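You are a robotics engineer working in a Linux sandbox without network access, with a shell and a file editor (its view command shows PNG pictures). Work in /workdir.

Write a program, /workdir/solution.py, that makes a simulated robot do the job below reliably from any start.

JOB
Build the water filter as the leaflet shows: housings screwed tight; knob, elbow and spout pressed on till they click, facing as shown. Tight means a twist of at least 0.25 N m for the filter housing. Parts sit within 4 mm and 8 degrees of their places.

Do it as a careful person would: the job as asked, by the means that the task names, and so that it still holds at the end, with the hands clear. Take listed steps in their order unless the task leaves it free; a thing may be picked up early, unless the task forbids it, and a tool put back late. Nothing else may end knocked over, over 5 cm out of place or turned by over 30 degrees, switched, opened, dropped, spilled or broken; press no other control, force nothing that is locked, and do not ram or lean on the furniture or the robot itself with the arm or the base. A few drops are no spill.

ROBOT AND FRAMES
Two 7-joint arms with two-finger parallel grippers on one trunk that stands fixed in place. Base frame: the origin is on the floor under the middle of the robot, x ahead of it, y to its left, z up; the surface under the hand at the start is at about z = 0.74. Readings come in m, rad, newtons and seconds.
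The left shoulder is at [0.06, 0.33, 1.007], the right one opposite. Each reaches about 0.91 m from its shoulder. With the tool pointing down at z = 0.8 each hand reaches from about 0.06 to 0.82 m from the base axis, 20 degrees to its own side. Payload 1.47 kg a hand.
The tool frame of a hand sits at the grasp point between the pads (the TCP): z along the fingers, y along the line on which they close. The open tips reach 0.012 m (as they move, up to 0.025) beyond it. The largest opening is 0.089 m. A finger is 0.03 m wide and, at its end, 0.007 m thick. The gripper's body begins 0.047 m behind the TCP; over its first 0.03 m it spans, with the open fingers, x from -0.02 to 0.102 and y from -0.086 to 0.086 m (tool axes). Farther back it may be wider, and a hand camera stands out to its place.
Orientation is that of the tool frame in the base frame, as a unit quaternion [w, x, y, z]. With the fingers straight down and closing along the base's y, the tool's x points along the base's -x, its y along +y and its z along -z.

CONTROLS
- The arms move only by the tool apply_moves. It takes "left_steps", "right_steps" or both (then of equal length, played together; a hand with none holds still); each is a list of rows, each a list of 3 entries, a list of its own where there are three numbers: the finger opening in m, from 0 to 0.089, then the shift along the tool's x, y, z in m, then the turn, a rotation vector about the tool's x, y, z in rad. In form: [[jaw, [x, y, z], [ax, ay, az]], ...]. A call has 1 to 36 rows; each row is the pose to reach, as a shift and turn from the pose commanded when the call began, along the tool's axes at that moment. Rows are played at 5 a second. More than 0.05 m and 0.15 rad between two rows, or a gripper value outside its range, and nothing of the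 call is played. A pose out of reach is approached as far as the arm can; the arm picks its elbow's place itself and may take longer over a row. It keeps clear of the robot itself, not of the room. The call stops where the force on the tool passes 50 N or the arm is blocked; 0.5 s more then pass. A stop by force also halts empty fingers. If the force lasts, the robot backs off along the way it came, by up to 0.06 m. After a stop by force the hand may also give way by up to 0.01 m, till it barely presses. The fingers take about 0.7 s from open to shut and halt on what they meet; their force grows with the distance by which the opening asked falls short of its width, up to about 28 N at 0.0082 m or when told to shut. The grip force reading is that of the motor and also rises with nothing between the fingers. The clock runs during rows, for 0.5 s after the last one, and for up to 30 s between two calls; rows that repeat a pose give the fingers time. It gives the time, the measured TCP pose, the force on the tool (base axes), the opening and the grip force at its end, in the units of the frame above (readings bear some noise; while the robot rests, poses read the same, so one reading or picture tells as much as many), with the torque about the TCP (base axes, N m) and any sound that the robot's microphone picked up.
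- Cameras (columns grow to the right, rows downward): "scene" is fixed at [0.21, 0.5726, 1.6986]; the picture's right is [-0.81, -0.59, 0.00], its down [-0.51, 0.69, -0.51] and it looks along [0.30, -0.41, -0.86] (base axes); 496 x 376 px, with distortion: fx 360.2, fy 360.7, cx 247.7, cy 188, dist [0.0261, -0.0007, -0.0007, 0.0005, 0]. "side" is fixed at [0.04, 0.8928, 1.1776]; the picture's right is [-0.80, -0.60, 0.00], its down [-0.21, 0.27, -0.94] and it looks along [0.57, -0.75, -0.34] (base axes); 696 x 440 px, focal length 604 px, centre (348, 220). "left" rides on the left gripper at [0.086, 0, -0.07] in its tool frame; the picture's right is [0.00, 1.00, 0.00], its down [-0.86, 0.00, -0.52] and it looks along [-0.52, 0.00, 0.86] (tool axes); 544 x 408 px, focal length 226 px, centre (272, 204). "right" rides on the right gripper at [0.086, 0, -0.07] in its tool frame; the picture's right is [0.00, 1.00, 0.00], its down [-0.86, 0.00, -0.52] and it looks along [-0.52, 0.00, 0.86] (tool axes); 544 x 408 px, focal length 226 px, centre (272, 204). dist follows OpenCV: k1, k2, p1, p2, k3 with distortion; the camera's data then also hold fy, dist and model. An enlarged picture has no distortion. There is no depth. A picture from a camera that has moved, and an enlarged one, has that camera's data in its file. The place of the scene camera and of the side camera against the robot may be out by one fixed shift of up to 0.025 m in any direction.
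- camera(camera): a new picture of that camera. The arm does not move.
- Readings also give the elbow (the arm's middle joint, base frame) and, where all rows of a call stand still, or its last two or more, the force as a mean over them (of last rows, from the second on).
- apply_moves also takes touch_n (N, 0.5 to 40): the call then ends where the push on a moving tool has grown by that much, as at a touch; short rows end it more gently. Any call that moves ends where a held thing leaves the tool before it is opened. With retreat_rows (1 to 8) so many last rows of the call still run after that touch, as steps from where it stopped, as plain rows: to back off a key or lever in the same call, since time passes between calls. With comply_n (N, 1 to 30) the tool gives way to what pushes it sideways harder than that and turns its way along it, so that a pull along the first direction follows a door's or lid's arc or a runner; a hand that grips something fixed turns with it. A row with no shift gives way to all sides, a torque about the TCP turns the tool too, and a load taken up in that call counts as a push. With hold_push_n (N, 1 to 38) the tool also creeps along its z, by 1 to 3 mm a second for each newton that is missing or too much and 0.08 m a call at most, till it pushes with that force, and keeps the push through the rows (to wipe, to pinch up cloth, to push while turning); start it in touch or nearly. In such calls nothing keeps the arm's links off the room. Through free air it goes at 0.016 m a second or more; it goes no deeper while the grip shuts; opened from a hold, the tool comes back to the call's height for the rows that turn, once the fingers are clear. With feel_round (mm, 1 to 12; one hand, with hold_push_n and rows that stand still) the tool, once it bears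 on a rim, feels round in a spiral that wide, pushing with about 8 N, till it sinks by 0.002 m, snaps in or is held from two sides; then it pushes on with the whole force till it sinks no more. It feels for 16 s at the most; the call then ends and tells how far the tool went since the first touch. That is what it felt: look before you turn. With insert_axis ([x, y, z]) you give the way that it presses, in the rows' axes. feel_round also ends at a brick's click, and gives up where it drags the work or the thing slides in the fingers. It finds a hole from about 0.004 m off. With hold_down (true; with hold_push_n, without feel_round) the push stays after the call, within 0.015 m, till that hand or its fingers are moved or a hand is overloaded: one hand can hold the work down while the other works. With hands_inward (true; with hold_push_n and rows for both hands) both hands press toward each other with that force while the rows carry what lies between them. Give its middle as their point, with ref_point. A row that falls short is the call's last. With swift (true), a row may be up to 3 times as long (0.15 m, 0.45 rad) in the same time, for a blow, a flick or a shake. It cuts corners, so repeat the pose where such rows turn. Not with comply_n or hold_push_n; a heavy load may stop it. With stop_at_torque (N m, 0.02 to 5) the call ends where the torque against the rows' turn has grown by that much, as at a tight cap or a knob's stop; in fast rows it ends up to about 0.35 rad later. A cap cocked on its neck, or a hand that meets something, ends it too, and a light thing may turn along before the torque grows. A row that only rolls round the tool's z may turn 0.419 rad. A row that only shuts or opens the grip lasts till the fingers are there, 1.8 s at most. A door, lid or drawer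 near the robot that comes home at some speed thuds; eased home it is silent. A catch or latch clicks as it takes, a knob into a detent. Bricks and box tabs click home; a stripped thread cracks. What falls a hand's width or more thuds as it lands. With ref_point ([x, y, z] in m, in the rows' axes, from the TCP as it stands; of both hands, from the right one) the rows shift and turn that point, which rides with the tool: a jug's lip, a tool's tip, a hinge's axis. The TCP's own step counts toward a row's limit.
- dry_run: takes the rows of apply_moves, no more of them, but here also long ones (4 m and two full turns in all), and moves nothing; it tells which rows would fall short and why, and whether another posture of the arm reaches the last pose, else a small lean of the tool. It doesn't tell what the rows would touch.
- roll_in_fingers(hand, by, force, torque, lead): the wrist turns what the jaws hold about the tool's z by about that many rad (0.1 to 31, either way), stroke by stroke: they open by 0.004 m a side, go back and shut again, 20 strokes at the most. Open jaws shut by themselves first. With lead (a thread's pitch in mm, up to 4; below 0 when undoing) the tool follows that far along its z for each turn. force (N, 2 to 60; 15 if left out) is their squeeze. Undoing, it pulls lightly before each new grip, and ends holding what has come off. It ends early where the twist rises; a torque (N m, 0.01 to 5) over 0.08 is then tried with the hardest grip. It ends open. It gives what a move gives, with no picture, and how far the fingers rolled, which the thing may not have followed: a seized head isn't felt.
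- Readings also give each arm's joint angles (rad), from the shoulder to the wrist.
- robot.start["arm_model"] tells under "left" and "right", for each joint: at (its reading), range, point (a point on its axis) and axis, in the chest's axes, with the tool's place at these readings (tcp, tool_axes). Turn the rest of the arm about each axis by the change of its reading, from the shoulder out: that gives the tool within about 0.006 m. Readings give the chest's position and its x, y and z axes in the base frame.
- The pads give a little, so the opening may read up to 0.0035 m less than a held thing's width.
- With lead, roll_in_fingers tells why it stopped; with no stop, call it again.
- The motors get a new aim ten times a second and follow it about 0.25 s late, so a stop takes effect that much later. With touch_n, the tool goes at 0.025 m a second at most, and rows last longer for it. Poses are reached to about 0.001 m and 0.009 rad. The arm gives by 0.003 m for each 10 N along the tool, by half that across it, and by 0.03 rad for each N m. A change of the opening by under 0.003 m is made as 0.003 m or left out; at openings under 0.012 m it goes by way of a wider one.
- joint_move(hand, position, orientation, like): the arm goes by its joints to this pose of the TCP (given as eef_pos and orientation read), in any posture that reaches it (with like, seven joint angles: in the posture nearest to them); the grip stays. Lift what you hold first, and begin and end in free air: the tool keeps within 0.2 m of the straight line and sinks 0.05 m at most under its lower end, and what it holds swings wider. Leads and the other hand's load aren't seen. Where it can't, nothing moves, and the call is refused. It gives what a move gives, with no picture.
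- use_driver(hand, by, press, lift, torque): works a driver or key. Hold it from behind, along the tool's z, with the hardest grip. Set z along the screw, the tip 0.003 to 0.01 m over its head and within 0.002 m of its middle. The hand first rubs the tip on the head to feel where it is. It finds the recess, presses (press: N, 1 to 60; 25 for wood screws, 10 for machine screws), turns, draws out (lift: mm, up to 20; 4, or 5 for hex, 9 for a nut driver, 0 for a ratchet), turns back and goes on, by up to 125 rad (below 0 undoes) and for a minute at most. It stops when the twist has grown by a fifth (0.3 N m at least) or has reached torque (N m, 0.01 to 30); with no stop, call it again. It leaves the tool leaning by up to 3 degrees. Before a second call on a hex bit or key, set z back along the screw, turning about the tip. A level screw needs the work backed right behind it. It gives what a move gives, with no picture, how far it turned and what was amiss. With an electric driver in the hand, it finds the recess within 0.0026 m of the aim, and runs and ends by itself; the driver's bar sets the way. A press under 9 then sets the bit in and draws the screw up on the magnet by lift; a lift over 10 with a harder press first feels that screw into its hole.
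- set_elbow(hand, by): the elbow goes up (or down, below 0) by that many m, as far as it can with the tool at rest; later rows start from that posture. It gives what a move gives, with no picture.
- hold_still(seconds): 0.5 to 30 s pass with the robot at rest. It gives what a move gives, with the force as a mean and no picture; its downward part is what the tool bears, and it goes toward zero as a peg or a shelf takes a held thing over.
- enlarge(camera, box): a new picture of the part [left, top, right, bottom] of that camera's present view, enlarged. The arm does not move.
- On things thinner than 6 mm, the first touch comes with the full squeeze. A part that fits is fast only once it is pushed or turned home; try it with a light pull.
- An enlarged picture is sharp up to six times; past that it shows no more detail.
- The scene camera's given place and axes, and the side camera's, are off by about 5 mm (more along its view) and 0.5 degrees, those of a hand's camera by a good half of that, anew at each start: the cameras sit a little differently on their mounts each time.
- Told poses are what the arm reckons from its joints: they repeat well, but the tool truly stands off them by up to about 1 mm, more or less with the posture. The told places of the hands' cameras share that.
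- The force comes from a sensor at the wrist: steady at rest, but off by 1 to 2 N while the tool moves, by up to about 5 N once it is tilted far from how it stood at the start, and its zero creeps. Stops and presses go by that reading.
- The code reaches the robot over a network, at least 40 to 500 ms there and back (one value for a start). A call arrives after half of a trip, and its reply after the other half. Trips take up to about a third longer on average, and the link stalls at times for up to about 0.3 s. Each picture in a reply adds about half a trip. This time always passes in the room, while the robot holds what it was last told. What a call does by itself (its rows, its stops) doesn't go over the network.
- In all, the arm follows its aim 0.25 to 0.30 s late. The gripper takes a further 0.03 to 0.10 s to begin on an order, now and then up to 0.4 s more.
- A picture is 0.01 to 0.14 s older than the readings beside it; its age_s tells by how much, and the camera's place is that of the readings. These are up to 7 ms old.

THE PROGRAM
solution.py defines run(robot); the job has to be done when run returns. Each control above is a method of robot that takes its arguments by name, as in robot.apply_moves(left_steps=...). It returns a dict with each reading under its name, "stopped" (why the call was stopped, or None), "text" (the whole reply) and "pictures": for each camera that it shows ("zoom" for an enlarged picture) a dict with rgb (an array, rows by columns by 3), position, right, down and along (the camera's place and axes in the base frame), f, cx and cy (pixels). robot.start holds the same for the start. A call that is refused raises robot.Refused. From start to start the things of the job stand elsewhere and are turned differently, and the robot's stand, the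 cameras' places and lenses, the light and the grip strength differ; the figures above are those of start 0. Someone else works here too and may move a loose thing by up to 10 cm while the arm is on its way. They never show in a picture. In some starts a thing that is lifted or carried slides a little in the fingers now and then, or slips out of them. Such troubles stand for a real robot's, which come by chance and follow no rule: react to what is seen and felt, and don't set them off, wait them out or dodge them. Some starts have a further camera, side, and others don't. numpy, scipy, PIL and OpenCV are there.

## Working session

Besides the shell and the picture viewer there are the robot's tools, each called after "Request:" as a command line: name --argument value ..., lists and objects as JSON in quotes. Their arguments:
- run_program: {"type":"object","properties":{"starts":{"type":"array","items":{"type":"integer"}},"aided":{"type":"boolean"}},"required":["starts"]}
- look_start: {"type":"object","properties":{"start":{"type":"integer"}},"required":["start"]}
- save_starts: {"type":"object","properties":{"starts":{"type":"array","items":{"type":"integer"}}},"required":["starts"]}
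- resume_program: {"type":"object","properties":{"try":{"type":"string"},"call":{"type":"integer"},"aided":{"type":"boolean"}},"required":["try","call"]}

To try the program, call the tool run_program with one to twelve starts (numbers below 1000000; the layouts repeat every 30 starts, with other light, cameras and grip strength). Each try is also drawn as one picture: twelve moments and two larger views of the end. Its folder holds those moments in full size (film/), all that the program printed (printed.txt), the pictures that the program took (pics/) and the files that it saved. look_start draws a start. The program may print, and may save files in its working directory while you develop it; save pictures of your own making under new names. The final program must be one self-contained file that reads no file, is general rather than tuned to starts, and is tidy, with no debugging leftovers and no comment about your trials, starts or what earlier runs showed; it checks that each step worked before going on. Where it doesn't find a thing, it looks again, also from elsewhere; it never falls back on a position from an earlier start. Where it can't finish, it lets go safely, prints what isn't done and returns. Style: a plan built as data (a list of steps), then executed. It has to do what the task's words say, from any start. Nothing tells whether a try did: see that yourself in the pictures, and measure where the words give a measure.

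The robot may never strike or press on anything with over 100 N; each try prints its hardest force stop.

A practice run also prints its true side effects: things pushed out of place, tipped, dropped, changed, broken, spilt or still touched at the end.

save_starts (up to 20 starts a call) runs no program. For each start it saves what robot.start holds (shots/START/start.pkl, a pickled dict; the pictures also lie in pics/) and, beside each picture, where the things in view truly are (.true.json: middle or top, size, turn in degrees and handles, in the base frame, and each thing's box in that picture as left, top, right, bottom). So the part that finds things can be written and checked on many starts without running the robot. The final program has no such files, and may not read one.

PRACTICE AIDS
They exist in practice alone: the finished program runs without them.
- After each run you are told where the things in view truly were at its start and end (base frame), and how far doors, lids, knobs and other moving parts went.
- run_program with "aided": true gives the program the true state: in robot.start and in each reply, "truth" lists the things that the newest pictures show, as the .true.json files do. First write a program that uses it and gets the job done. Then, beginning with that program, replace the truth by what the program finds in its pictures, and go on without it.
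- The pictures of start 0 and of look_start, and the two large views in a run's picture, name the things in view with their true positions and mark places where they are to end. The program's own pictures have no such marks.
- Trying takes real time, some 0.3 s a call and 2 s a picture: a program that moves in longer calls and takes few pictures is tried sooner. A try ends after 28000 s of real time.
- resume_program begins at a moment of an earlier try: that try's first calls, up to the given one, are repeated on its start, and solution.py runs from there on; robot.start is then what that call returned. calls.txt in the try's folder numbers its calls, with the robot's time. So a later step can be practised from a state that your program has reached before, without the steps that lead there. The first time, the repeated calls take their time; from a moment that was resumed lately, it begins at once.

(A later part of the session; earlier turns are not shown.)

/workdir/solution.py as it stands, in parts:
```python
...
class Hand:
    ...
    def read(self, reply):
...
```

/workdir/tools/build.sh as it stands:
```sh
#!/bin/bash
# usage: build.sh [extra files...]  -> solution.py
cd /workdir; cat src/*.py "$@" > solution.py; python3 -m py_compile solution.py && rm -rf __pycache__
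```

```bash
cd /workdir; cat src/47_scene.py src/50_motion.py
```

```text
# ---------------------------------------------------------------- what is where

EVERY_YAW = np.arange(0, 360, 15) * DEG
FACING = np.arange(-30, 31, 5) * DEG
SURE, SEEN = 0.4, 0.3
LOOSE_KINDS = [*CARTRIDGES.values(), *[PLUG] * 3, *[HOUSING] * 3, KNOB, ELBOW, CUP, GRATE]


def overlap(a, b):
    """How deep the surface of one thing lies inside the other."""
    if np.linalg.norm(a.middle - b.middle) > a.kind.reach + b.kind.reach:
        return 0.0
    points = carry(a.pose, np.vstack([a.kind.cloud, a.kind.centre]))
    return -min(s.depth(carry(inverse(b.pose @ s.pose), points)).min() for s in b.kind.solids)


class Scene:
    """The things on the table, as last seen."""

    def __init__(self):
        self.things = []

    def every(self, *kinds):
        return [thing for thing in self.things if thing.kind in kinds]

    def screens(self, but=()):
        """The solids that can hide things; the clear housings do not count."""
        return [pair for thing in self.things if thing not in but for pair in thing.placed_solids()
                if pair[1].colour != "glass"]

    def floor(self, point):
        """The height of the top on which a thing would rest at this point."""
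        for thing in self.every(BASE, RACK, STAND):
            plate = thing.kind.solids[0]
            if (np.abs(carry(inverse(thing.pose @ plate.pose), point)[:2]) < plate.half[:2]).all():
                return thing.pose[2, 3] + 2 * plate.half[2]
        return TABLE

    def candidates(self, kind, colours, views, count, but=(), rests=None, yaws=EVERY_YAW):
        """Examined poses for a kind, at the places that its colours suggest."""
        finds, others = [], [thing for thing in self.things if thing not in but]
        left = {False: count, True: 3}
        for poses in colours.places(kind, rests or [shift(z=TABLE) @ T for T in kind.rests], yaws):
            rise = 0 if rests or not poses else self.floor(carry(poses[0], kind.centre)) - TABLE
            poses = [shift(z=rise) @ T for T in poses if left[rise > 0]]
            poses = [T for T in poses if all(overlap(Thing(kind, T), other) < 8 * MM for other in others)]
            if poses:
                finds.append(examine(kind, poses, views, self.screens(but)))
                left[rise > 0] -= 1
            if not left[False]:
                break
        return finds

    def claim(self, wanted, finds):
        """Give the best finds that do not overlap to the things wanted; gives those left without.

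        The grate comes last, as its plain outline fits the cup too.
        """
        wanted, taken = list(wanted), []
        for find in sorted(finds, key=lambda find: (find.kind is GRATE, -find.score)):
            here = Thing(find.kind, find.pose)
            suitors = [thing for thing in wanted if thing.kind is find.kind]
            if find.score > SURE and suitors and all(max(overlap(here, t), overlap(t, here)) < 4 * MM
                                                     and distance(t.pose, here.pose) > 0.012 for t in taken):
                thing = min(suitors, key=lambda thing: np.linalg.norm(thing.middle - here.middle))
                thing.pose = find.pose
                wanted.remove(thing)
                taken.append(thing)
        self.things += [thing for thing in taken if thing not in self.things]
        return wanted

    def search(self, wanted, views, area=WORK_AREA, **how):
        """Look for the things in the pictures; gives those that were not found."""
        if not wanted:
            return []
        colours = ColourMap(views, area, [p for t in self.every(LEAFLET) for p in t.placed_solids()])
        kinds = [thing.kind for thing in wanted]
        finds = [find for kind in dict.fromkeys(kinds)
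                 for find in self.candidates(kind, colours, views, kinds.count(kind) + 4, wanted, **how)]
        self.finds = finds
        return self.claim(wanted, finds)

    def take_stock(self, views):
        """Find whatever is still missing, the large things first; gives the names of those not found."""
        def lacking(kinds):
            return [Thing(kind, np.eye(4)) for kind in dict.fromkeys(kinds)
                    for _ in range(kinds.count(kind) - len(self.every(kind)))]

        missing = []
        for kinds, height in (([BASE], 0), ([RING] * 3, 20 * MM), ([LEAFLET], 0), ([SPOUT], 25 * MM)):
            missing += self.search(lacking(kinds), views, rests=[shift(z=TABLE + height)], yaws=FACING)
        rings, spouts = sorted(self.every(RING), key=lambda ring: ring.middle[1]), self.every(SPOUT)
        if len(rings) == 3 and not self.every(RACK):
            across = np.cross(rings[2].middle - rings[0].middle, Z)
            self.things.append(Thing(RACK, frame((*rings[1].middle[:2], TABLE), Z, across)))
        if spouts and not self.every(STAND):
            self.things.append(Thing(STAND, locate(STAND, spouts[0].pose @ inverse(IN_STAND), views,
                                                   (2, 2, 0, 0, 0, 6))[0]))
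        missing += self.search(lacking(LOOSE_KINDS), views)
        return [thing.kind.name for thing in missing]

    def note_clutter(self, views):
        """Box in whatever else stands on the table: places that no picture shows as wood or as a known thing."""
        colours = ColourMap(views, screens=[pair for thing in self.things for pair in thing.placed_solids()])
        heights = np.zeros(colours.shape)
        for z in np.arange(0.006, 0.25, 0.012):
            solid = (colours.level("other", TABLE + z) > 0.8) & (heights > z - 0.02)
            heights[solid] = z + 0.006
        tall = cv2.morphologyEx((heights > 0.03).astype(np.uint8), cv2.MORPH_OPEN, np.ones((5, 5), np.uint8))
        count, labels = cv2.connectedComponents(tall)
        for label in range(1, count):
            cells = np.argwhere(labels == label)
            centre, size, angle = cv2.minAreaRect((colours.corner + CELL * cells).astype(np.float32) / MM)
            box = Block((-size[0] / 2, size[0] / 2), (-size[1] / 2, size[1] / 2), (0, heights[labels == label].max() / MM))
            self.things.append(Thing(Kind("other thing", [box], sure=False), shift(*np.array(centre) * MM, TABLE) @ turn(Z, angle * DEG)))
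# ---------------------------------------------------------------- moving

DOWNWARD = np.diag([-1.0, 1.0, -1.0, 1.0])
ROLL_LIMIT = 152 * DEG


def tool_pose(position, yaw, pitch=0.0):
    """Fingers down, closing level. At yaw 0 the camera is nearest to the robot, and a
    pitch above 0 swings the fingers toward the camera's side."""
    return pose(position) @ turn(Z, yaw) @ DOWNWARD @ turn(Y, pitch)


class Hand:
    """One arm with its gripper and camera."""

    def __init__(self, robot, side):
        self.robot, self.side = robot, side
        self.sign = 1 if side == "left" else -1
        self.shoulder = np.array(robot.start["chest position"]) + robot.start["arm_model"][side]["point"][0]
        self.lens_error, self.wood = np.eye(4), None
        self.held, self.hold, self.grip = None, None, None
        self.read(robot.start)
        self.jaw = min(self.opening, WIDEST)

    def read(self, reply):
        if self.side + "_eef_pos" in reply:
            w, x, y, z = reply[self.side + "_orientation"]
            self.pose = pose(reply[self.side + "_eef_pos"], Rotation.from_quat([x, y, z, w]).as_matrix())
            self.opening = reply[self.side + "_grip_width"]
            self.force = np.array(reply[self.side + "_wrist_force"])
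            self.last_joint = reply[self.side + "_joint angles"][6]
        if self.held:
            self.held.pose = self.pose @ self.hold
        return reply

    def posture(self, T):
        """The wrist's middle, its way out from the shoulder, and the roll of the last joint."""
        z = T[:3, 2]
        flange = T[:3, 3] - WRIST_BACK * z
        outward = unit(flange - self.shoulder - z * ((flange - self.shoulder) @ z))
        roll = np.arctan2(np.cross(outward, T[:3, 0]) @ z, outward @ T[:3, 0])
        return flange - WRIST_ASIDE * outward, outward, roll

    def with_roll(self, position, z, roll):
        outward = self.posture(frame(position, z, (0.3, 0.5, 0.8)))[1]
        return frame(position, z, outward) @ turn(Z, roll)

    def stretch(self, T):
        return np.linalg.norm(self.posture(T)[0] - self.shoulder) / (UPPER_ARM + FOREARM)

    def strain(self, T):
        """How awkward a pose is for the arm; infinite if it is out of reach."""
        wrist, _, roll = self.posture(T)
        stretch, near = self.stretch(T), np.hypot(*(wrist - self.shoulder)[:2])
        if stretch > 0.98 or near < 0.13 or wrist[0] < 0.12 or abs(roll) > ROLL_LIMIT:
            return np.inf
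        return 3 * ramp(stretch, 0.92, 0.98) ** 2 + 2 * ramp(near, 0.22, 0.13) + ramp(abs(roll), 2.0, ROLL_LIMIT)

    def between(self, A, B, step=0.048, swing=0.145):
        """Poses from A to B, B included, that never roll the wrist through its stop."""
        first, last = self.posture(A)[2], self.posture(B)[2]
        if A is self.pose:
            first = wrapped(first + self.sign * self.last_joint) - self.sign * self.last_joint
        axis, lean = unit(np.cross(A[:3, 2], B[:3, 2])), angle_between(A[:3, 2], B[:3, 2])
        count = max(1, int(np.ceil(distance(A, B) / step)))
        while True:
            poses = [self.with_roll(A[:3, 3] + s * (B[:3, 3] - A[:3, 3]),
                                    carry(turn(axis, s * lean), A[:3, 2]), first + s * (last - first))
                     for s in np.arange(1, count + 1) / count]
            worst = max(np.linalg.norm(rotation_vector(P, Q)) for P, Q in zip([A] + poses, poses))
            if worst <= swing or count > 80:
                return poses
            count = max(count + 1, int(count * min(worst / swing, 2)))

    def rows(self, poses):
        back = inverse(self.pose)
        return [[float(self.jaw), (back @ T)[:3, 3].tolist(), rotation_vector(self.pose, T).tolist()] for T in poses]

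    def play(self, poses, **options):
        """Go through the poses, in as many calls as they need; gives the last reply."""
        while True:
            count = 1
            while count < min(len(poses), 36) and np.linalg.norm(rotation_vector(self.pose, poses[count])) < 2.9:
                count += 1
            reply = self.read(self.robot.apply_moves(**{self.side + "_steps": self.rows(poses[:count])}, **options))
            poses = poses[count:]
            if reply["stopped"] or not poses:
                return reply
            poses = self.between(self.pose, poses[0]) + poses[1:]

    def go(self, T, step=0.048, rest=0, **options):
        return self.play(self.between(self.pose, T, step) + [T] * rest, **options)

    def go_exactly(self, T):
        """Go to a pose and correct what the joints' friction leaves over."""
        for _ in range(4):
            reply = self.go(T, 0.02)
            if reply["stopped"] or (distance(self.pose, T) < 0.35 * MM
                                    and np.linalg.norm(rotation_vector(self.pose, T)) < 0.005):
                break
        return reply

    def set_jaw(self, opening):
        self.jaw = float(np.clip(opening, 0, WIDEST))
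        return self.play([self.pose])

    def picture(self, box):
        reply = self.read(self.robot.enlarge(camera=self.side, box=[int(round(b)) for b in box]))
        return View(self, reply["pictures"]["zoom"])

    def wide_view(self):
        return self.picture((78, 0, 466, 291))

    def view_of(self, points, margin):
        """An enlarged picture that holds the points and a margin (m) round them."""
        local = carry(inverse(self.pose @ CAMERA_MOUNT), np.atleast_2d(points))
        scale = 226.4 / np.maximum(local[:, 2:], 0.03)
        pixels = local[:, :2] * scale + (272, 204)
        low, high = (pixels - margin * scale).min(0), (pixels + margin * scale).max(0)
        half = np.array([4, 3]) * np.clip(np.ceil(max((high - low) / (8, 6))), 12, 68)
        middle = np.rint(np.clip((low + high) / 2, half, (544, 408) - half))
        return self.picture(np.concatenate([middle - half, middle + half]))

    def viewpoint(self, point, height, turned, aside=(0, 0, 0)):
        """A pose that has the point in the picture, from as nearly overhead as the arm can."""
        outward = unit((point - self.shoulder) * (1, 1, 0))
        upright = tool_pose((0, 0, 0), heading(outward) + turned * self.sign)
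        sight = carry(upright, (-np.sin(22 * DEG), 0, np.cos(22 * DEG)))
        for back in np.arange(0, 0.3, 0.02):
            way = back * outward - height * Z - aside
            T = (pose(point - way) @ turn(unit(np.cross(sight, way)), angle_between(sight, way))
                 @ upright @ pose(-CAMERA_MOUNT[:3, 3]))
            if self.stretch(T) < 0.95:
                break
        return T
```

```bash
cd /workdir; cat src/60_planning.py src/70_handling.py; cat exp/dbg.py exp/e9.py
```

```text
# ---------------------------------------------------------------- choosing grips and paths

NEAR = 0.016
YAWS = np.arange(0, 360, 15)
Grip = namedtuple("Grip", "hold pitch width opening loose yaws cost")
Move = namedtuple("Move", "cost hand thing grip hold goal")


def raised(T, height):
    return shift(z=height) @ T


@lru_cache(None)
def hand_points(millimetres):
    """Points over the hand at a jaw opening, and the room that each should be given."""
    fingers = [carry(s.pose, s.surface(4 * MM if k % 4 < 2 else 7 * MM))
               for k, s in enumerate(finger_solids(millimetres * MM))]
    points = np.vstack(fingers + [carry(s.pose, s.surface(11 * MM)) for s in HAND_BODY])
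    return points, np.interp(points[:, 2], (-0.15, -0.05, 0), (12 * MM, 4 * MM, 0))


class Room:
    """The scene as obstacles."""

    def __init__(self, scene, but=()):
        self.obstacles = []
        for thing in scene.things:
            if thing not in but:
                cloud = carry(thing.pose, thing.kind.cloud)
                self.obstacles.append((thing, cloud.min(0) - NEAR - 0.01, cloud.max(0) + NEAR + 0.01,
                                       [(inverse(T @ s.pose), s) for T, s in thing.placed_solids()]))

    def gaps(self, points, margins):
        """The least distance from the points to the table (under None) and to each thing near them."""
        gaps, low, high = {None: (points[:, 2] - margins).min() - TABLE}, points.min(0), points.max(0)
        for thing, first, last, solids in self.obstacles:
            if (first < high).all() and (last > low).all():
                near = ((points > first) & (points < last)).all(1)
                if near.any():
                    gaps[thing] = min((s.depth(carry(back, points[near])) - margins[near]).min() for back, s in solids)
        return gaps

    def hand_gaps(self, T, opening, load=None):
        points, margins = hand_points(round(opening / MM))
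        if load is not None:
            points, margins = np.vstack([points, load]), np.concatenate([margins, np.zeros(len(load))])
        return self.gaps(carry(T, points), margins)

    def crowding(self, T, opening, meant=()):
        """A cost for bringing the hand straight down to T; infinite if it would touch something."""
        gaps = {}
        for height in (0, 0.012, 0.03, 0.06):
            for thing, gap in self.hand_gaps(raised(T, height), opening).items():
                gaps[thing] = min(gap, gaps.get(thing, 1))
                if gap < 0.5 * MM and (thing is None or thing.kind.sure):
                    return np.inf
        return sum(2 * ramp(gap, 3 * MM, 0) ** 2 if thing is None or thing in meant or thing.kind in (BASE, RACK, STAND)
                   else 5 * ramp(gap, NEAR, 0) ** 3 for thing, gap in gaps.items())

    def path(self, hand, goal, opening):
        """Poses that take the hand and what it holds to the goal, as low as is clear."""
        load = carry(hand.hold, hand.held.kind.cloud) if hand.held else None
        ends = [self.hand_gaps(T, opening, load) for T in (hand.pose, goal)]
        routes = [[goal]]
        for rise, back in product((0, 0.03, 0.06, 0.1, 0.15, 0.2, 0.26), (0, 0.07)):
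            top = max(hand.pose[2, 3], goal[2, 3]) + rise
            routes.append([pose(-back * unit((T[:3, 3] - hand.shoulder) * (1, 1, 0))) @ raised(T, top - T[2, 3])
                           for T in (hand.pose, goal)] + [goal])
        best = (-np.inf, None)
        for route in routes:
            corners = [hand.pose] + route
            poses = [T for A, B in zip(corners, route) if distance(A, B) > MM or B is goal
                     for T in hand.between(A, B, 0.04)]
            worst = 0.0 if max(map(hand.stretch, poses)) < max(0.99, hand.stretch(goal)) else -0.004
            for A, B in zip([hand.pose] + poses, poses):
                for T in hand.between(A, B, 0.021, 0.1):
                    gaps = self.hand_gaps(T, opening, load)
                    worst = min([worst] + [gap - min(NEAR, *(end.get(thing, 1) - MM for end in ends))
                                           for thing, gap in gaps.items()])
                if worst < best[0]:
                    break
            if worst > best[0]:
                best = (worst, poses)
            if worst >= 0:
                break
        return best[1]


def grips(width, span, wanted, pitches, tips, aside=0, yaws=YAWS, slack=14, loosen=9, spin=0):
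    """Ways to grip across a part's upright axis, in mm and degrees.

    The pads are to cover a wanted length of the span of heights; tips lists the heights at
    which the axis may pass the fingers' ends, through their middle or toward a corner.
    """
    result, axis = [], np.arange(span[0] + 0.5, span[1])[:, None] * Z * MM
    reach = tip_reach(width * MM)
    for pitch, tip in product(pitches, tips):
        for corner in (0,) if pitch == 0 else (0, 7, 13) if abs(pitch) <= 30 else (0, -4, -8):
            hold = (turn(Z, spin * DEG) @ shift(0, aside * MM, tip * MM) @ DOWNWARD @ turn(Y, pitch * DEG)
                    @ shift(np.sign(pitch) * corner * MM, 0, -reach))
            x, _, z = carry(inverse(hold), axis).T
            covered = np.sum((np.abs(x) < PAD_HALF) & (z < reach) & (z > reach - 36 * MM))
            if covered >= 0.45 * wanted:
                result.append(Grip(hold, pitch, width * MM, min((width + slack) * MM, WIDEST), (width + loosen) * MM,
                                   yaws, 6 * max(1 - covered / wanted, 0) + 0.04 * abs(corner)))
    return result


SLIGHT, STEEP = (0, -10, 10, -20, 20, -30, 30), (-40, 40, -50, 50, -60, 60)
GRIPS = {RING: grips(10.5, (0, 4), 3, SLIGHT, (-1, -2.5), aside=22.7, slack=11.5, loosen=4.5),
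         PLUG: grips(30, (8, 18), 8, SLIGHT + STEEP, (9.5, 11, 12.5)),
         HOUSING: grips(52, (13, 98), 28, SLIGHT + STEEP, (66, 52)),
         KNOB: grips(28, (0, 19), 13, SLIGHT + STEEP, (3, 6, 9)),
         CUP: grips(56, (0, 20), 11, SLIGHT, (7, 10, 13)),
         GRATE: grips(56, (5, 15), 8, SLIGHT, (6.5, 8, 10)),
         ELBOW: grips(19, (16, 40), 20, SLIGHT, (19, 22), yaws=(90, 270))
         + [grip for side, spin in product((-1, 1), (-9.6, 9.6))
            for grip in grips(39.7, (27, 37), 9, SLIGHT[:3] + STEEP, (22, 25), side * 10.3, (90 - side * 90,), spin=spin)],
         SPOUT: grips(9.2, (31, 125), 22, SLIGHT, (100, 95), yaws=(0, 180), slack=25),
         **dict.fromkeys(CARTRIDGES.values(), grips(35, (0, 74), 28, SLIGHT + STEEP, (44, 30)))}


def best_move(hand, thing, goal, scene, any_yaw, mate=None, upright_tool=False):
    """The cheapest grip with which a hand can take a thing to the goal, or None."""
    steepest = 0 if upright_tool else 30 if thing.lean < 20 * DEG else 90
    choice = [grip for grip in GRIPS[thing.kind] if abs(grip.pitch) <= steepest]
    spins = [turn(Z, yaw * DEG) for yaw in YAWS]
    ends, rooms = (thing.pose, goal), (Room(scene), Room(scene, [thing]))

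    def first_guess(T):
        lean = angle_between(T[:3, 2], -Z) if T[2, 2] < -0.3 and abs(T[2, 1]) < 0.4 else None
        return np.inf if lean is None else hand.strain(T) + (lean / (30 * DEG)) ** 2 + (T[2, 1] / 0.25) ** 2

    costs = np.array([[[first_guess(end @ spin @ grip.hold) if yaw in grip.yaws or (end is goal and any_yaw) else np.inf
                        for yaw, spin in zip(YAWS, spins)] for grip in choice] for end in ends])
    unchecked = np.full(costs.shape, 0.4)
    pairing = np.where(np.eye(len(YAWS), dtype=bool) | any_yaw, 0, np.inf)
    fixed = np.array([grip.cost for grip in choice])[:, None, None] + pairing
    while True:
        at_start, at_goal = costs + unchecked
        total = fixed + at_start[:, :, None] + at_goal[:, None, :]
        g, a, b = np.unravel_index(total.argmin(), total.shape)
        grip = choice[g]
        if not np.isfinite(total[g, a, b]):
            return None
        if not unchecked[0, g, a] and not unchecked[1, g, b]:
            return Move(total[g, a, b], hand, thing, grip, spins[a] @ grip.hold, goal @ spins[b] @ inverse(spins[a]))
        end, k, opening = (0, a, grip.opening) if unchecked[0, g, a] else (1, b, grip.loose)
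        costs[end, g, k] += rooms[end].crowding(ends[end] @ spins[k] @ grip.hold, opening, (thing, mate))
        unchecked[end, g, k] = 0


# ---------------------------------------------------------------- looking, taking and putting

SURVEY = [((0.50, 0.03), -0.08), ((0.62, 0.16), 0.05), ((0.52, 0.32), -0.1), ((0.68, 0.47), 0.02), ((0.52, 0.52), -0.03)]
SECOND_SURVEY = [((0.40, 0.10), 0.03), ((0.74, 0.18), -0.05), ((0.42, 0.42), 0.06), ((0.76, 0.40), -0.12)]


class Worker:
    """The two hands and what they know of the table."""

    def __init__(self, robot):
        self.robot, self.scene = robot, Scene()
        self.hands = [Hand(robot, "left"), Hand(robot, "right")]
        self.parked = set()

    def travel(self, hand, goal, jaw=None):
        """Go to a pose through free air, with the other hand out of the way."""
        for other in self.hands:
            if other is not hand:
                self.park(other)
        self.parked.discard(hand)
        self.fly(hand, goal, jaw)

    def fly(self, hand, goal, jaw=None):
        opening = hand.opening if jaw is None else max(jaw, hand.opening)
        poses = Room(self.scene, [hand.held]).path(hand, goal, opening)
        hand.jaw = hand.jaw if jaw is None else jaw
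        reply = hand.play(poses)
        self.check_hold(hand)
        if reply["stopped"]:
            raise Trouble(f"the {hand.side} hand was stopped on its way")

    def park(self, hand):
        if hand not in self.parked:
            self.fly(hand, tool_pose((0.33, 0.52 * hand.sign, 1.05), 110 * DEG * hand.sign))
            self.parked.add(hand)

    def check_hold(self, hand):
        if hand.held and hand.opening < hand.grip.width - 5 * MM:
            thing, hand.held = hand.held, None
            hand.set_jaw(hand.grip.loose)
            self.lost.append(thing)
            raise Trouble(f"the {thing.kind.name} slipped out of the fingers")

    # -- looking

    def overview(self, hand, places, height=0.41):
        views = []
        for (x, y), ahead in places:
            self.travel(hand, hand.viewpoint(np.array([x, y * hand.sign, TABLE]), height, 90 * DEG, ahead * X), WIDEST)
            views.append(hand.wide_view())
        return views

    def calibrate(self, hand, base):
        middle, views = carry(base.pose, (-0.03, -0.02, DECK * MM)), []
        for turned, aside in ((50, -0.06 * X), (150, 0.05 * hand.sign * Y), (250, -0.06 * X + 0.1 * hand.sign * Y)):
            self.travel(hand, hand.viewpoint(middle, 0.26, turned * DEG, aside), 0.056)
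            hand.play([hand.pose])
            views.append(hand.picture((108, 24, 436, 270)))
        self.travel(hand, hand.viewpoint(np.array([0.5, 0.35 * hand.sign, TABLE]), 0.3, 180 * DEG), 0.056)
        base.pose, support = calibrate(hand, base.pose, views, hand.picture((172, 215, 372, 365)))
        return support

    def survey(self):
        """Find everything on the table, and how the cameras sit on the hands."""
        self.lost = []
        views = []
        for hand in self.hands:
            views += self.overview(hand, SURVEY)
            hand.wood = wood_tone(views[-len(SURVEY):])
        self.scene.search([Thing(BASE, np.eye(4))], views, rests=[shift(z=TABLE)], yaws=FACING)
        for base in self.scene.every(BASE):
            for hand in self.hands[::-1]:
                self.calibrate(hand, base)
            for view in views:
                view.made.pop("open", None)
        missing = self.scene.take_stock(views)
        for hand in self.hands:
            if missing:
                views += self.overview(hand, SECOND_SURVEY, 0.33)
                missing = self.scene.take_stock(views)
        self.scene.note_clutter(views)
        return missing

    def sight(self, thing, view, spans, but=()):
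        """Correct a resting thing's pose from a close picture; gives how well it was seen."""
        screens = self.scene.screens([thing, *but])
        T, support = locate(thing.kind, thing.pose, [view], spans, screens)
        score = support * np.sqrt(colour_fit(thing.kind, T, [view], screens))
        if score > SEEN:
            thing.pose = T
        return score

    def sight_held(self, hand, view):
        """Correct the pose in which the hand holds its thing."""
        thing, axes = hand.held, view.tool[:3, :3]
        T = view.tool @ hand.hold
        loose, support = locate(thing.kind, T, [view], (6, 0, 6, 0, 8, 0), axes=axes)
        if abs((inverse(view.tool) @ loose)[2, 3] - hand.hold[2, 3]) < 2 * MM:
            sunk = axes[:, 2] * ((T[:3, 3] - loose[:3, 3]) @ axes[:, 2])
            loose, support = fit(thing.kind, pose(sunk) @ loose, [view], (3, 1, 0.2, 0.7, 3, 0.7), axes=axes)
        else:
            loose, support = fit(thing.kind, loose, [view], (3, 1, 3, 1, 3, 1), axes=axes)
        hand.hold = inverse(view.tool) @ loose
        thing.pose = loose
        return support

    # -- taking

    def take(self, move):
        hand, thing = move.hand, move.thing
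        self.travel(hand, hover_over(thing, thing.pose @ move.hold), move.grip.opening)
        view = hand.view_of(carry(thing.pose, thing.kind.cloud), 0.02)
        spin = 0 if thing.kind.round and thing.lean < 5 * DEG else 8
        score = self.sight(thing, view, (6, 6, 0, 0, 0, spin))
        if score < SEEN:
            self.lost.append(thing)
            raise Trouble(f"the {thing.kind.name} is not where it was")
        grip = thing.pose @ move.hold
        hand.go(raised(grip, hand.pose[2, 3] - grip[2, 3]))
        if hand.go(grip, 0.02, touch_n=10)["stopped"]:
            raise Trouble(f"the fingers met something beside the {thing.kind.name}")
        hand.go_exactly(grip)
        hand.set_jaw(0)
        if abs(hand.opening - move.grip.width) > 3.5 * MM:
            hand.set_jaw(move.grip.opening)
            raise Trouble(f"the fingers did not close on the {thing.kind.name}")
        hand.hold = inverse(hand.pose) @ thing.pose
        hand.hold[1, 3] = inverse(move.hold)[1, 3]
        hand.held, hand.grip = thing, move.grip
        hand.go(raised(hand.pose, 0.035), 0.012)
        self.check_hold(hand)

    # -- putting

    def aim(self, hand, mate, seat, height):
        """Hover over the seat (a pose on the mate) and look at both; gives the tool's pose at the seat."""
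        thing = hand.held
        self.travel(hand, raised(mate.pose @ seat @ inverse(hand.hold), height))
        hand.play([hand.pose])
        view = hand.view_of(np.vstack([carry(T, thing.kind.cloud) for T in (thing.pose, mate.pose @ seat)]), 0.02)
        held = self.sight_held(hand, view)
        seen = self.sight(mate, view, (3, 3, 0, 0, 0, 0))
        return mate.pose @ seat @ inverse(hand.hold)

    def let_go(self, hand):
        thing, hand.held = hand.held, None
        hand.set_jaw(hand.grip.loose)
        hand.go(hover_over(thing, hand.pose), 0.02)
        return thing


def hover_over(thing, T):
    top = carry(thing.pose, thing.kind.cloud)[:, 2].max()
    return raised(T, max(0.07, top + 0.045 - T[2, 3]))


# ---- development hooks
import pickle, time, glob, os, traceback
np.set_printoptions(precision=4, suppress=True, linewidth=200)
_views = []; _log = open('log.txt', 'w'); _state = dict(calls=0, t=0, truth=None)
def log(*a): print('[%d %.0fs]' % (_state['calls'], _state['t']), *a, file=_log, flush=True)
_oldpic = Hand.picture
def _pic(self, box):
    v = _oldpic(self, box)
    _views.append(None); v.number = len(_views)
    w = _state.get('worker')
    pickle.dump(dict(side=self.side, opening=v.opening, lens=self.lens_error, wood=self.wood, truth=_state['truth'], call=_state['calls'],
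        held=self.held and self.held.kind.name, hold=self.hold, things=w and [(t.kind.name, t.pose) for t in w.scene.things],
        pic=dict(rgb=(v.rgb*255).round().astype('u1'), position=v.told[:3,3], right=v.told[:3,0], down=v.told[:3,1], along=v.told[:3,2], f=v.focal, cx=v.principal[0]+.5, cy=v.principal[1]+.5)), open('v%03d.pkl' % v.number, 'wb'))
    return v
Hand.picture = _pic
_oldread = Hand.read
def _read(self, reply):
    r = _oldread(self, reply)
    if reply is not self.robot.start:
        _state['calls'] += 1
        _state['t'] = reply.get('time', _state['t'])
        if reply.get('truth'): _state['truth'] = reply['truth']
        if self.side + '_eef_pos' in reply:
            extra = [l for l in reply['text'].split('\n') if any(k in l for k in ('reach', 'sound', 'heard', 'stopped', 'click', 'felt', 'rolled', 'thud'))]
            log('  .', self.side[0], self.pose[:3,3], 'w%.1f' % (self.opening*1000), 'F', self.force.round(1), 'J7 %.2f/%.2f' % (self.last_joint, -self.sign*self.posture(self.pose)[2]), *[e[:200] for e in extra])
    return r
Hand.read = _read
def _wrap(cls, name, show):
    old = getattr(cls, name)
    def new(self, *a, **k):
        return show(old, self, *a, **k)
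    setattr(cls, name, new)
def _sight(old, self, thing, view, spans, *a, **k):
    b = thing.pose; s = old(self, thing, view, spans, *a, **k)
    log('sight v%d' % view.number, thing.kind.name, 'score %.2f' % s, 'moved', ((thing.pose[:3,3]-b[:3,3])*1000).round(1), (rotation_vector(b, thing.pose)/DEG).round(1)); return s
_wrap(Worker, 'sight', _sight)
def _held(old, self, hand, view):
    b = hand.hold; s = old(self, hand, view); c = hand.held.kind.centre
    log('held v%d' % view.number, hand.held.kind.name, 'support %.2f' % s, 'moved', ((carry(hand.hold, c)-carry(b, c))*1000).round(1), (b[:3,:3]@rotation_vector(b, hand.hold)/DEG).round(1)); return s
_wrap(Worker, 'sight_held', _held)
def _cal(old, self, hand, base):
    s = old(self, hand, base); L = hand.lens_error
    log('calibrated', hand.side, s, base.pose[:3,3], (L[:3,3]*1000).round(1), (rotation_vector(np.eye(4), L)*1000).round(1)); return s
_wrap(Worker, 'calibrate', _cal)
def describe(m):
    if not m: return 'none'
    h=m.hold; P=m.thing.pose@h; G=m.goal@h
    f=lambda T:'yaw%d lean%d'%(heading(-T[:3,0])/DEG,angle_between(T[:3,2],-Z)/DEG)
    return '%s %s c%.1f g%.1f w%.0f p%d [%s>%s]'%(m.thing.kind.name,m.hand.side[0],m.cost,m.grip.cost,m.grip.width*1000,m.grip.pitch,f(P),f(G))
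def _take(old, self, move):
    log('TAKE', describe(move), move.thing.middle); return old(self, move)
_wrap(Worker, 'take', _take)
def _init(old, self, robot):
    _state['worker'] = self; old(self, robot)
_wrap(Worker, '__init__', _init)
def _claim(old, self, wanted, finds):
    r = old(self, wanted, finds)
    log('claim', ' | '.join('%s %.2f %s z%.1f' % (f.kind.name[:9], f.score, carry(f.pose, f.kind.centre).round(3), f.pose[2,2]) for f in sorted(finds, key=lambda f: -f.score) if f.score > 0.33), 'LEFT', [t.kind.name for t in r]); return r
_wrap(Scene, 'claim', _claim)
def start_number(robot):
    for n in range(20):
        d = pickle.load(open('/workdir/shots/%d/start.pkl' % n, 'rb'))
        if np.allclose(d['left_eef_pos']+d['right_eef_pos'], list(robot.start['left_eef_pos'])+list(robot.start['right_eef_pos']), atol=0.002): return n


def run(robot):
    n=start_number(robot); print('start',n,os.getcwd())
    W=Worker(robot); print('missing',W.survey()); S=W.scene; base=S.every(BASE)[0]
    on=lambda at,z=0:shift(at[0]*MM,at[1]*MM,(DECK+z)*MM)
    def plan(kind,seat,mate=base,any_yaw=None,hands=W.hands):
        ms=[best_move(h,t,mate.pose@seat,S,kind.round if any_yaw is None else any_yaw,mate) for t in S.every(kind) if not t.built_in for h in hands]
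        return min([m for m in ms if m],key=lambda m:m.cost)
    def show(h,th):
        h.view_of(carry(th.pose,th.kind.cloud),0.02); log('truth',[(t['name'],t['centre'],t['tilt'],t['yaw']) for t in _state['truth'] if t['name']==th.kind.name],'model',th.middle)
    def bring(kind,seat,hover,entry,mate=base,**k):
        m=plan(kind,seat,mate,**k); rel=inverse(mate.pose)@m.goal; W.take(m); T=W.aim(m.hand,mate,rel,hover); m.hand.go_exactly(raised(T,entry)); return m.hand,T
    def ring():
        for k,at in enumerate(NECKS):
            h,T=bring(RING,on(at,18),0.03,0.003)
            r=h.go(raised(T,-0.006),0.002,touch_n=3); log('ring z',h.held.pose[2,3]-base.pose[2,3]-0.032,h.pose[:3,3]-T[:3,3])
            th=W.let_go(h); th.built_in=True; th.pose=base.pose@on(at); show(h,th)
    def press(h,T):
        r=h.go(raised(T,-0.02),0.002,touch_n=4); log('touch at',h.pose[:3,3]-T[:3,3])
        for k in range(14):
            r=h.go(raised(h.pose,-0.0015-max(h.force[2],0)*0.0003),0.002,rest=2); log('press',(h.pose[:3,3]-T[:3,3])*1000,h.force)
            if 'click' in r['text']: log(r['text'],list(r))
            if h.force[2]>33: break
        th=W.let_go(h); th.built_in=True; show(h,th)
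    def knob(): press(*bring(KNOB,on(VALVE,4),0.04,0.016))
    def spout(): press(*bring(SPOUT,on(OUTLET,17),0.04,0.018))
    def drop(h,T):
        r=h.go(raised(T,-0.02),0.002,touch_n=4); log('touch at',h.pose[:3,3]-T[:3,3]); th=W.let_go(h); show(h,th); return th
    def cup():
        c=drop(*bring(CUP,on(CUP_SEAT),0.04,0.008)); c.built_in=True
        drop(*bring(GRATE,shift(z=0.015),0.04,0.008,mate=c))
    def elbow():
        drop(*bring(ELBOW,on(INLET,7),0.04,0.013,any_yaw=True))
        press(*bring(ELBOW,on(INLET,1),0.04,0.019))
    for f in {0:[ring],3:[ring],1:[knob,spout,elbow],5:[elbow,knob],6:[cup,spout],12:[elbow,cup]}[n]:
        try: f()
        except Exception: traceback.print_exc(); break
```

```bash
cd /workdir; tools/build.sh exp/dbg.py exp/e9.py; python -c "import ast;ast.parse(open('solution.py').read())"; cat tools/lib.py tools/mont.py
```

```text
import sys, os, glob, pickle, time, json
os.environ['OMP_NUM_THREADS']='1'; os.environ['OPENBLAS_NUM_THREADS']='1'
src=''.join(open(f).read() for f in sorted(glob.glob('/workdir/src/*.py')))
exec(compile(src,'src','exec'))
np.set_printoptions(precision=4, suppress=True, linewidth=200)
class FakeRobot:
    def __init__(s,n): s.start=pickle.load(open(f'/workdir/shots/{n%30}/start.pkl','rb'))
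def load_view(path,hands):
    d=pickle.load(open(path,'rb')); h=hands[d['side']]; h.opening=d['opening']
    v=View(h,d['pic']); v.saved=d; return v
def load_run(dirn,n):
    r=FakeRobot(n); hands={s:Hand(r,s) for s in ('left','right')}
    return hands,[load_view(f,hands) for f in sorted(glob.glob(dirn+'/v*.pkl'))]
def survey_dir(n): return '/workdir/runs/%s_start%d'%('011' if n==0 else '012',n)
def bgr(v): return cv2.cvtColor((v.rgb*255).astype('u1'),cv2.COLOR_RGB2BGR)
def draw(v,things,scale=1,img=None,col=(0,255,0),screens=()):
    if img is None: img=cv2.resize(bgr(v),None,fx=scale,fy=scale,interpolation=cv2.INTER_CUBIC)
    for kind,T in things:
        m=v.visible_edges(T,kind,screens)
        for p in m.pixels: cv2.circle(img,(int(round(((p[0]+.5)*scale-.5)*16)),int(round(((p[1]+.5)*scale-.5)*16))),int(16*0.8),col,-1,cv2.LINE_AA,4)
    return img
def montage(imgs,cols,path,scale=1):
    h=max(i.shape[0] for i in imgs); w=max(i.shape[1] for i in imgs); rows=(len(imgs)+cols-1)//cols
    out=np.zeros((rows*h,cols*w,3),'u1')
    for k,i in enumerate(imgs): out[k//cols*h:k//cols*h+i.shape[0],k%cols*w:k%cols*w+i.shape[1]]=i
    cv2.imwrite(path,cv2.resize(out,None,fx=scale,fy=scale,interpolation=cv2.INTER_AREA))
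KINDS={k.name:k for k in [BASE,RING,PLUG,HOUSING,KNOB,ELBOW,CUP,GRATE,SPOUT,RACK,STAND,LEAFLET,*CARTRIDGES.values()]}
def load_scene(n):
    d={}
    for f in glob.glob('/workdir/exp/scenes*.pkl'): d.update(pickle.load(open(f,'rb')))
    S=Scene(); S.things=[Thing(KINDS[k],T) for k,T in d[n]]; r=FakeRobot(n)
    return S,[Hand(r,s) for s in ('left','right')]
def describe(m):
    if not m: return 'none'
    h=m.hold; P=m.thing.pose@h; G=m.goal@h
    f=lambda T:'yaw%d lean%d'%(heading(-T[:3,0] if abs(T[2,0])<.99 else T[:3,2])/DEG,angle_between(T[:3,2],-Z)/DEG)
    return '%s c%.1f g%.1f w%.0f [%s>%s]'%(m.hand.side[0],m.cost,m.grip.cost,m.grip.width*1000,f(P),f(G))
import sys
from PIL import Image, ImageDraw
def mont(files, out, cols=2, scale=1.0):
    ims=[Image.open(f).convert('RGB') for f in files]
    ims=[i.resize((int(i.width*scale),int(i.height*scale))) for i in ims]
    w=max(i.width for i in ims); h=max(i.height for i in ims)
    rows=(len(ims)+cols-1)//cols
    M=Image.new('RGB',(w*cols,h*rows))
    for k,i in enumerate(ims):
        M.paste(i,((k%cols)*w,(k//cols)*h))
        ImageDraw.Draw(M).text(((k%cols)*w+3,(k//cols)*h+3),'/'.join(files[k].split('/')[-3:]),fill=(255,255,0))
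    M.save(out)
if __name__=='__main__':
    mont(sys.argv[4:], sys.argv[1], int(sys.argv[2]), float(sys.argv[3]))
```

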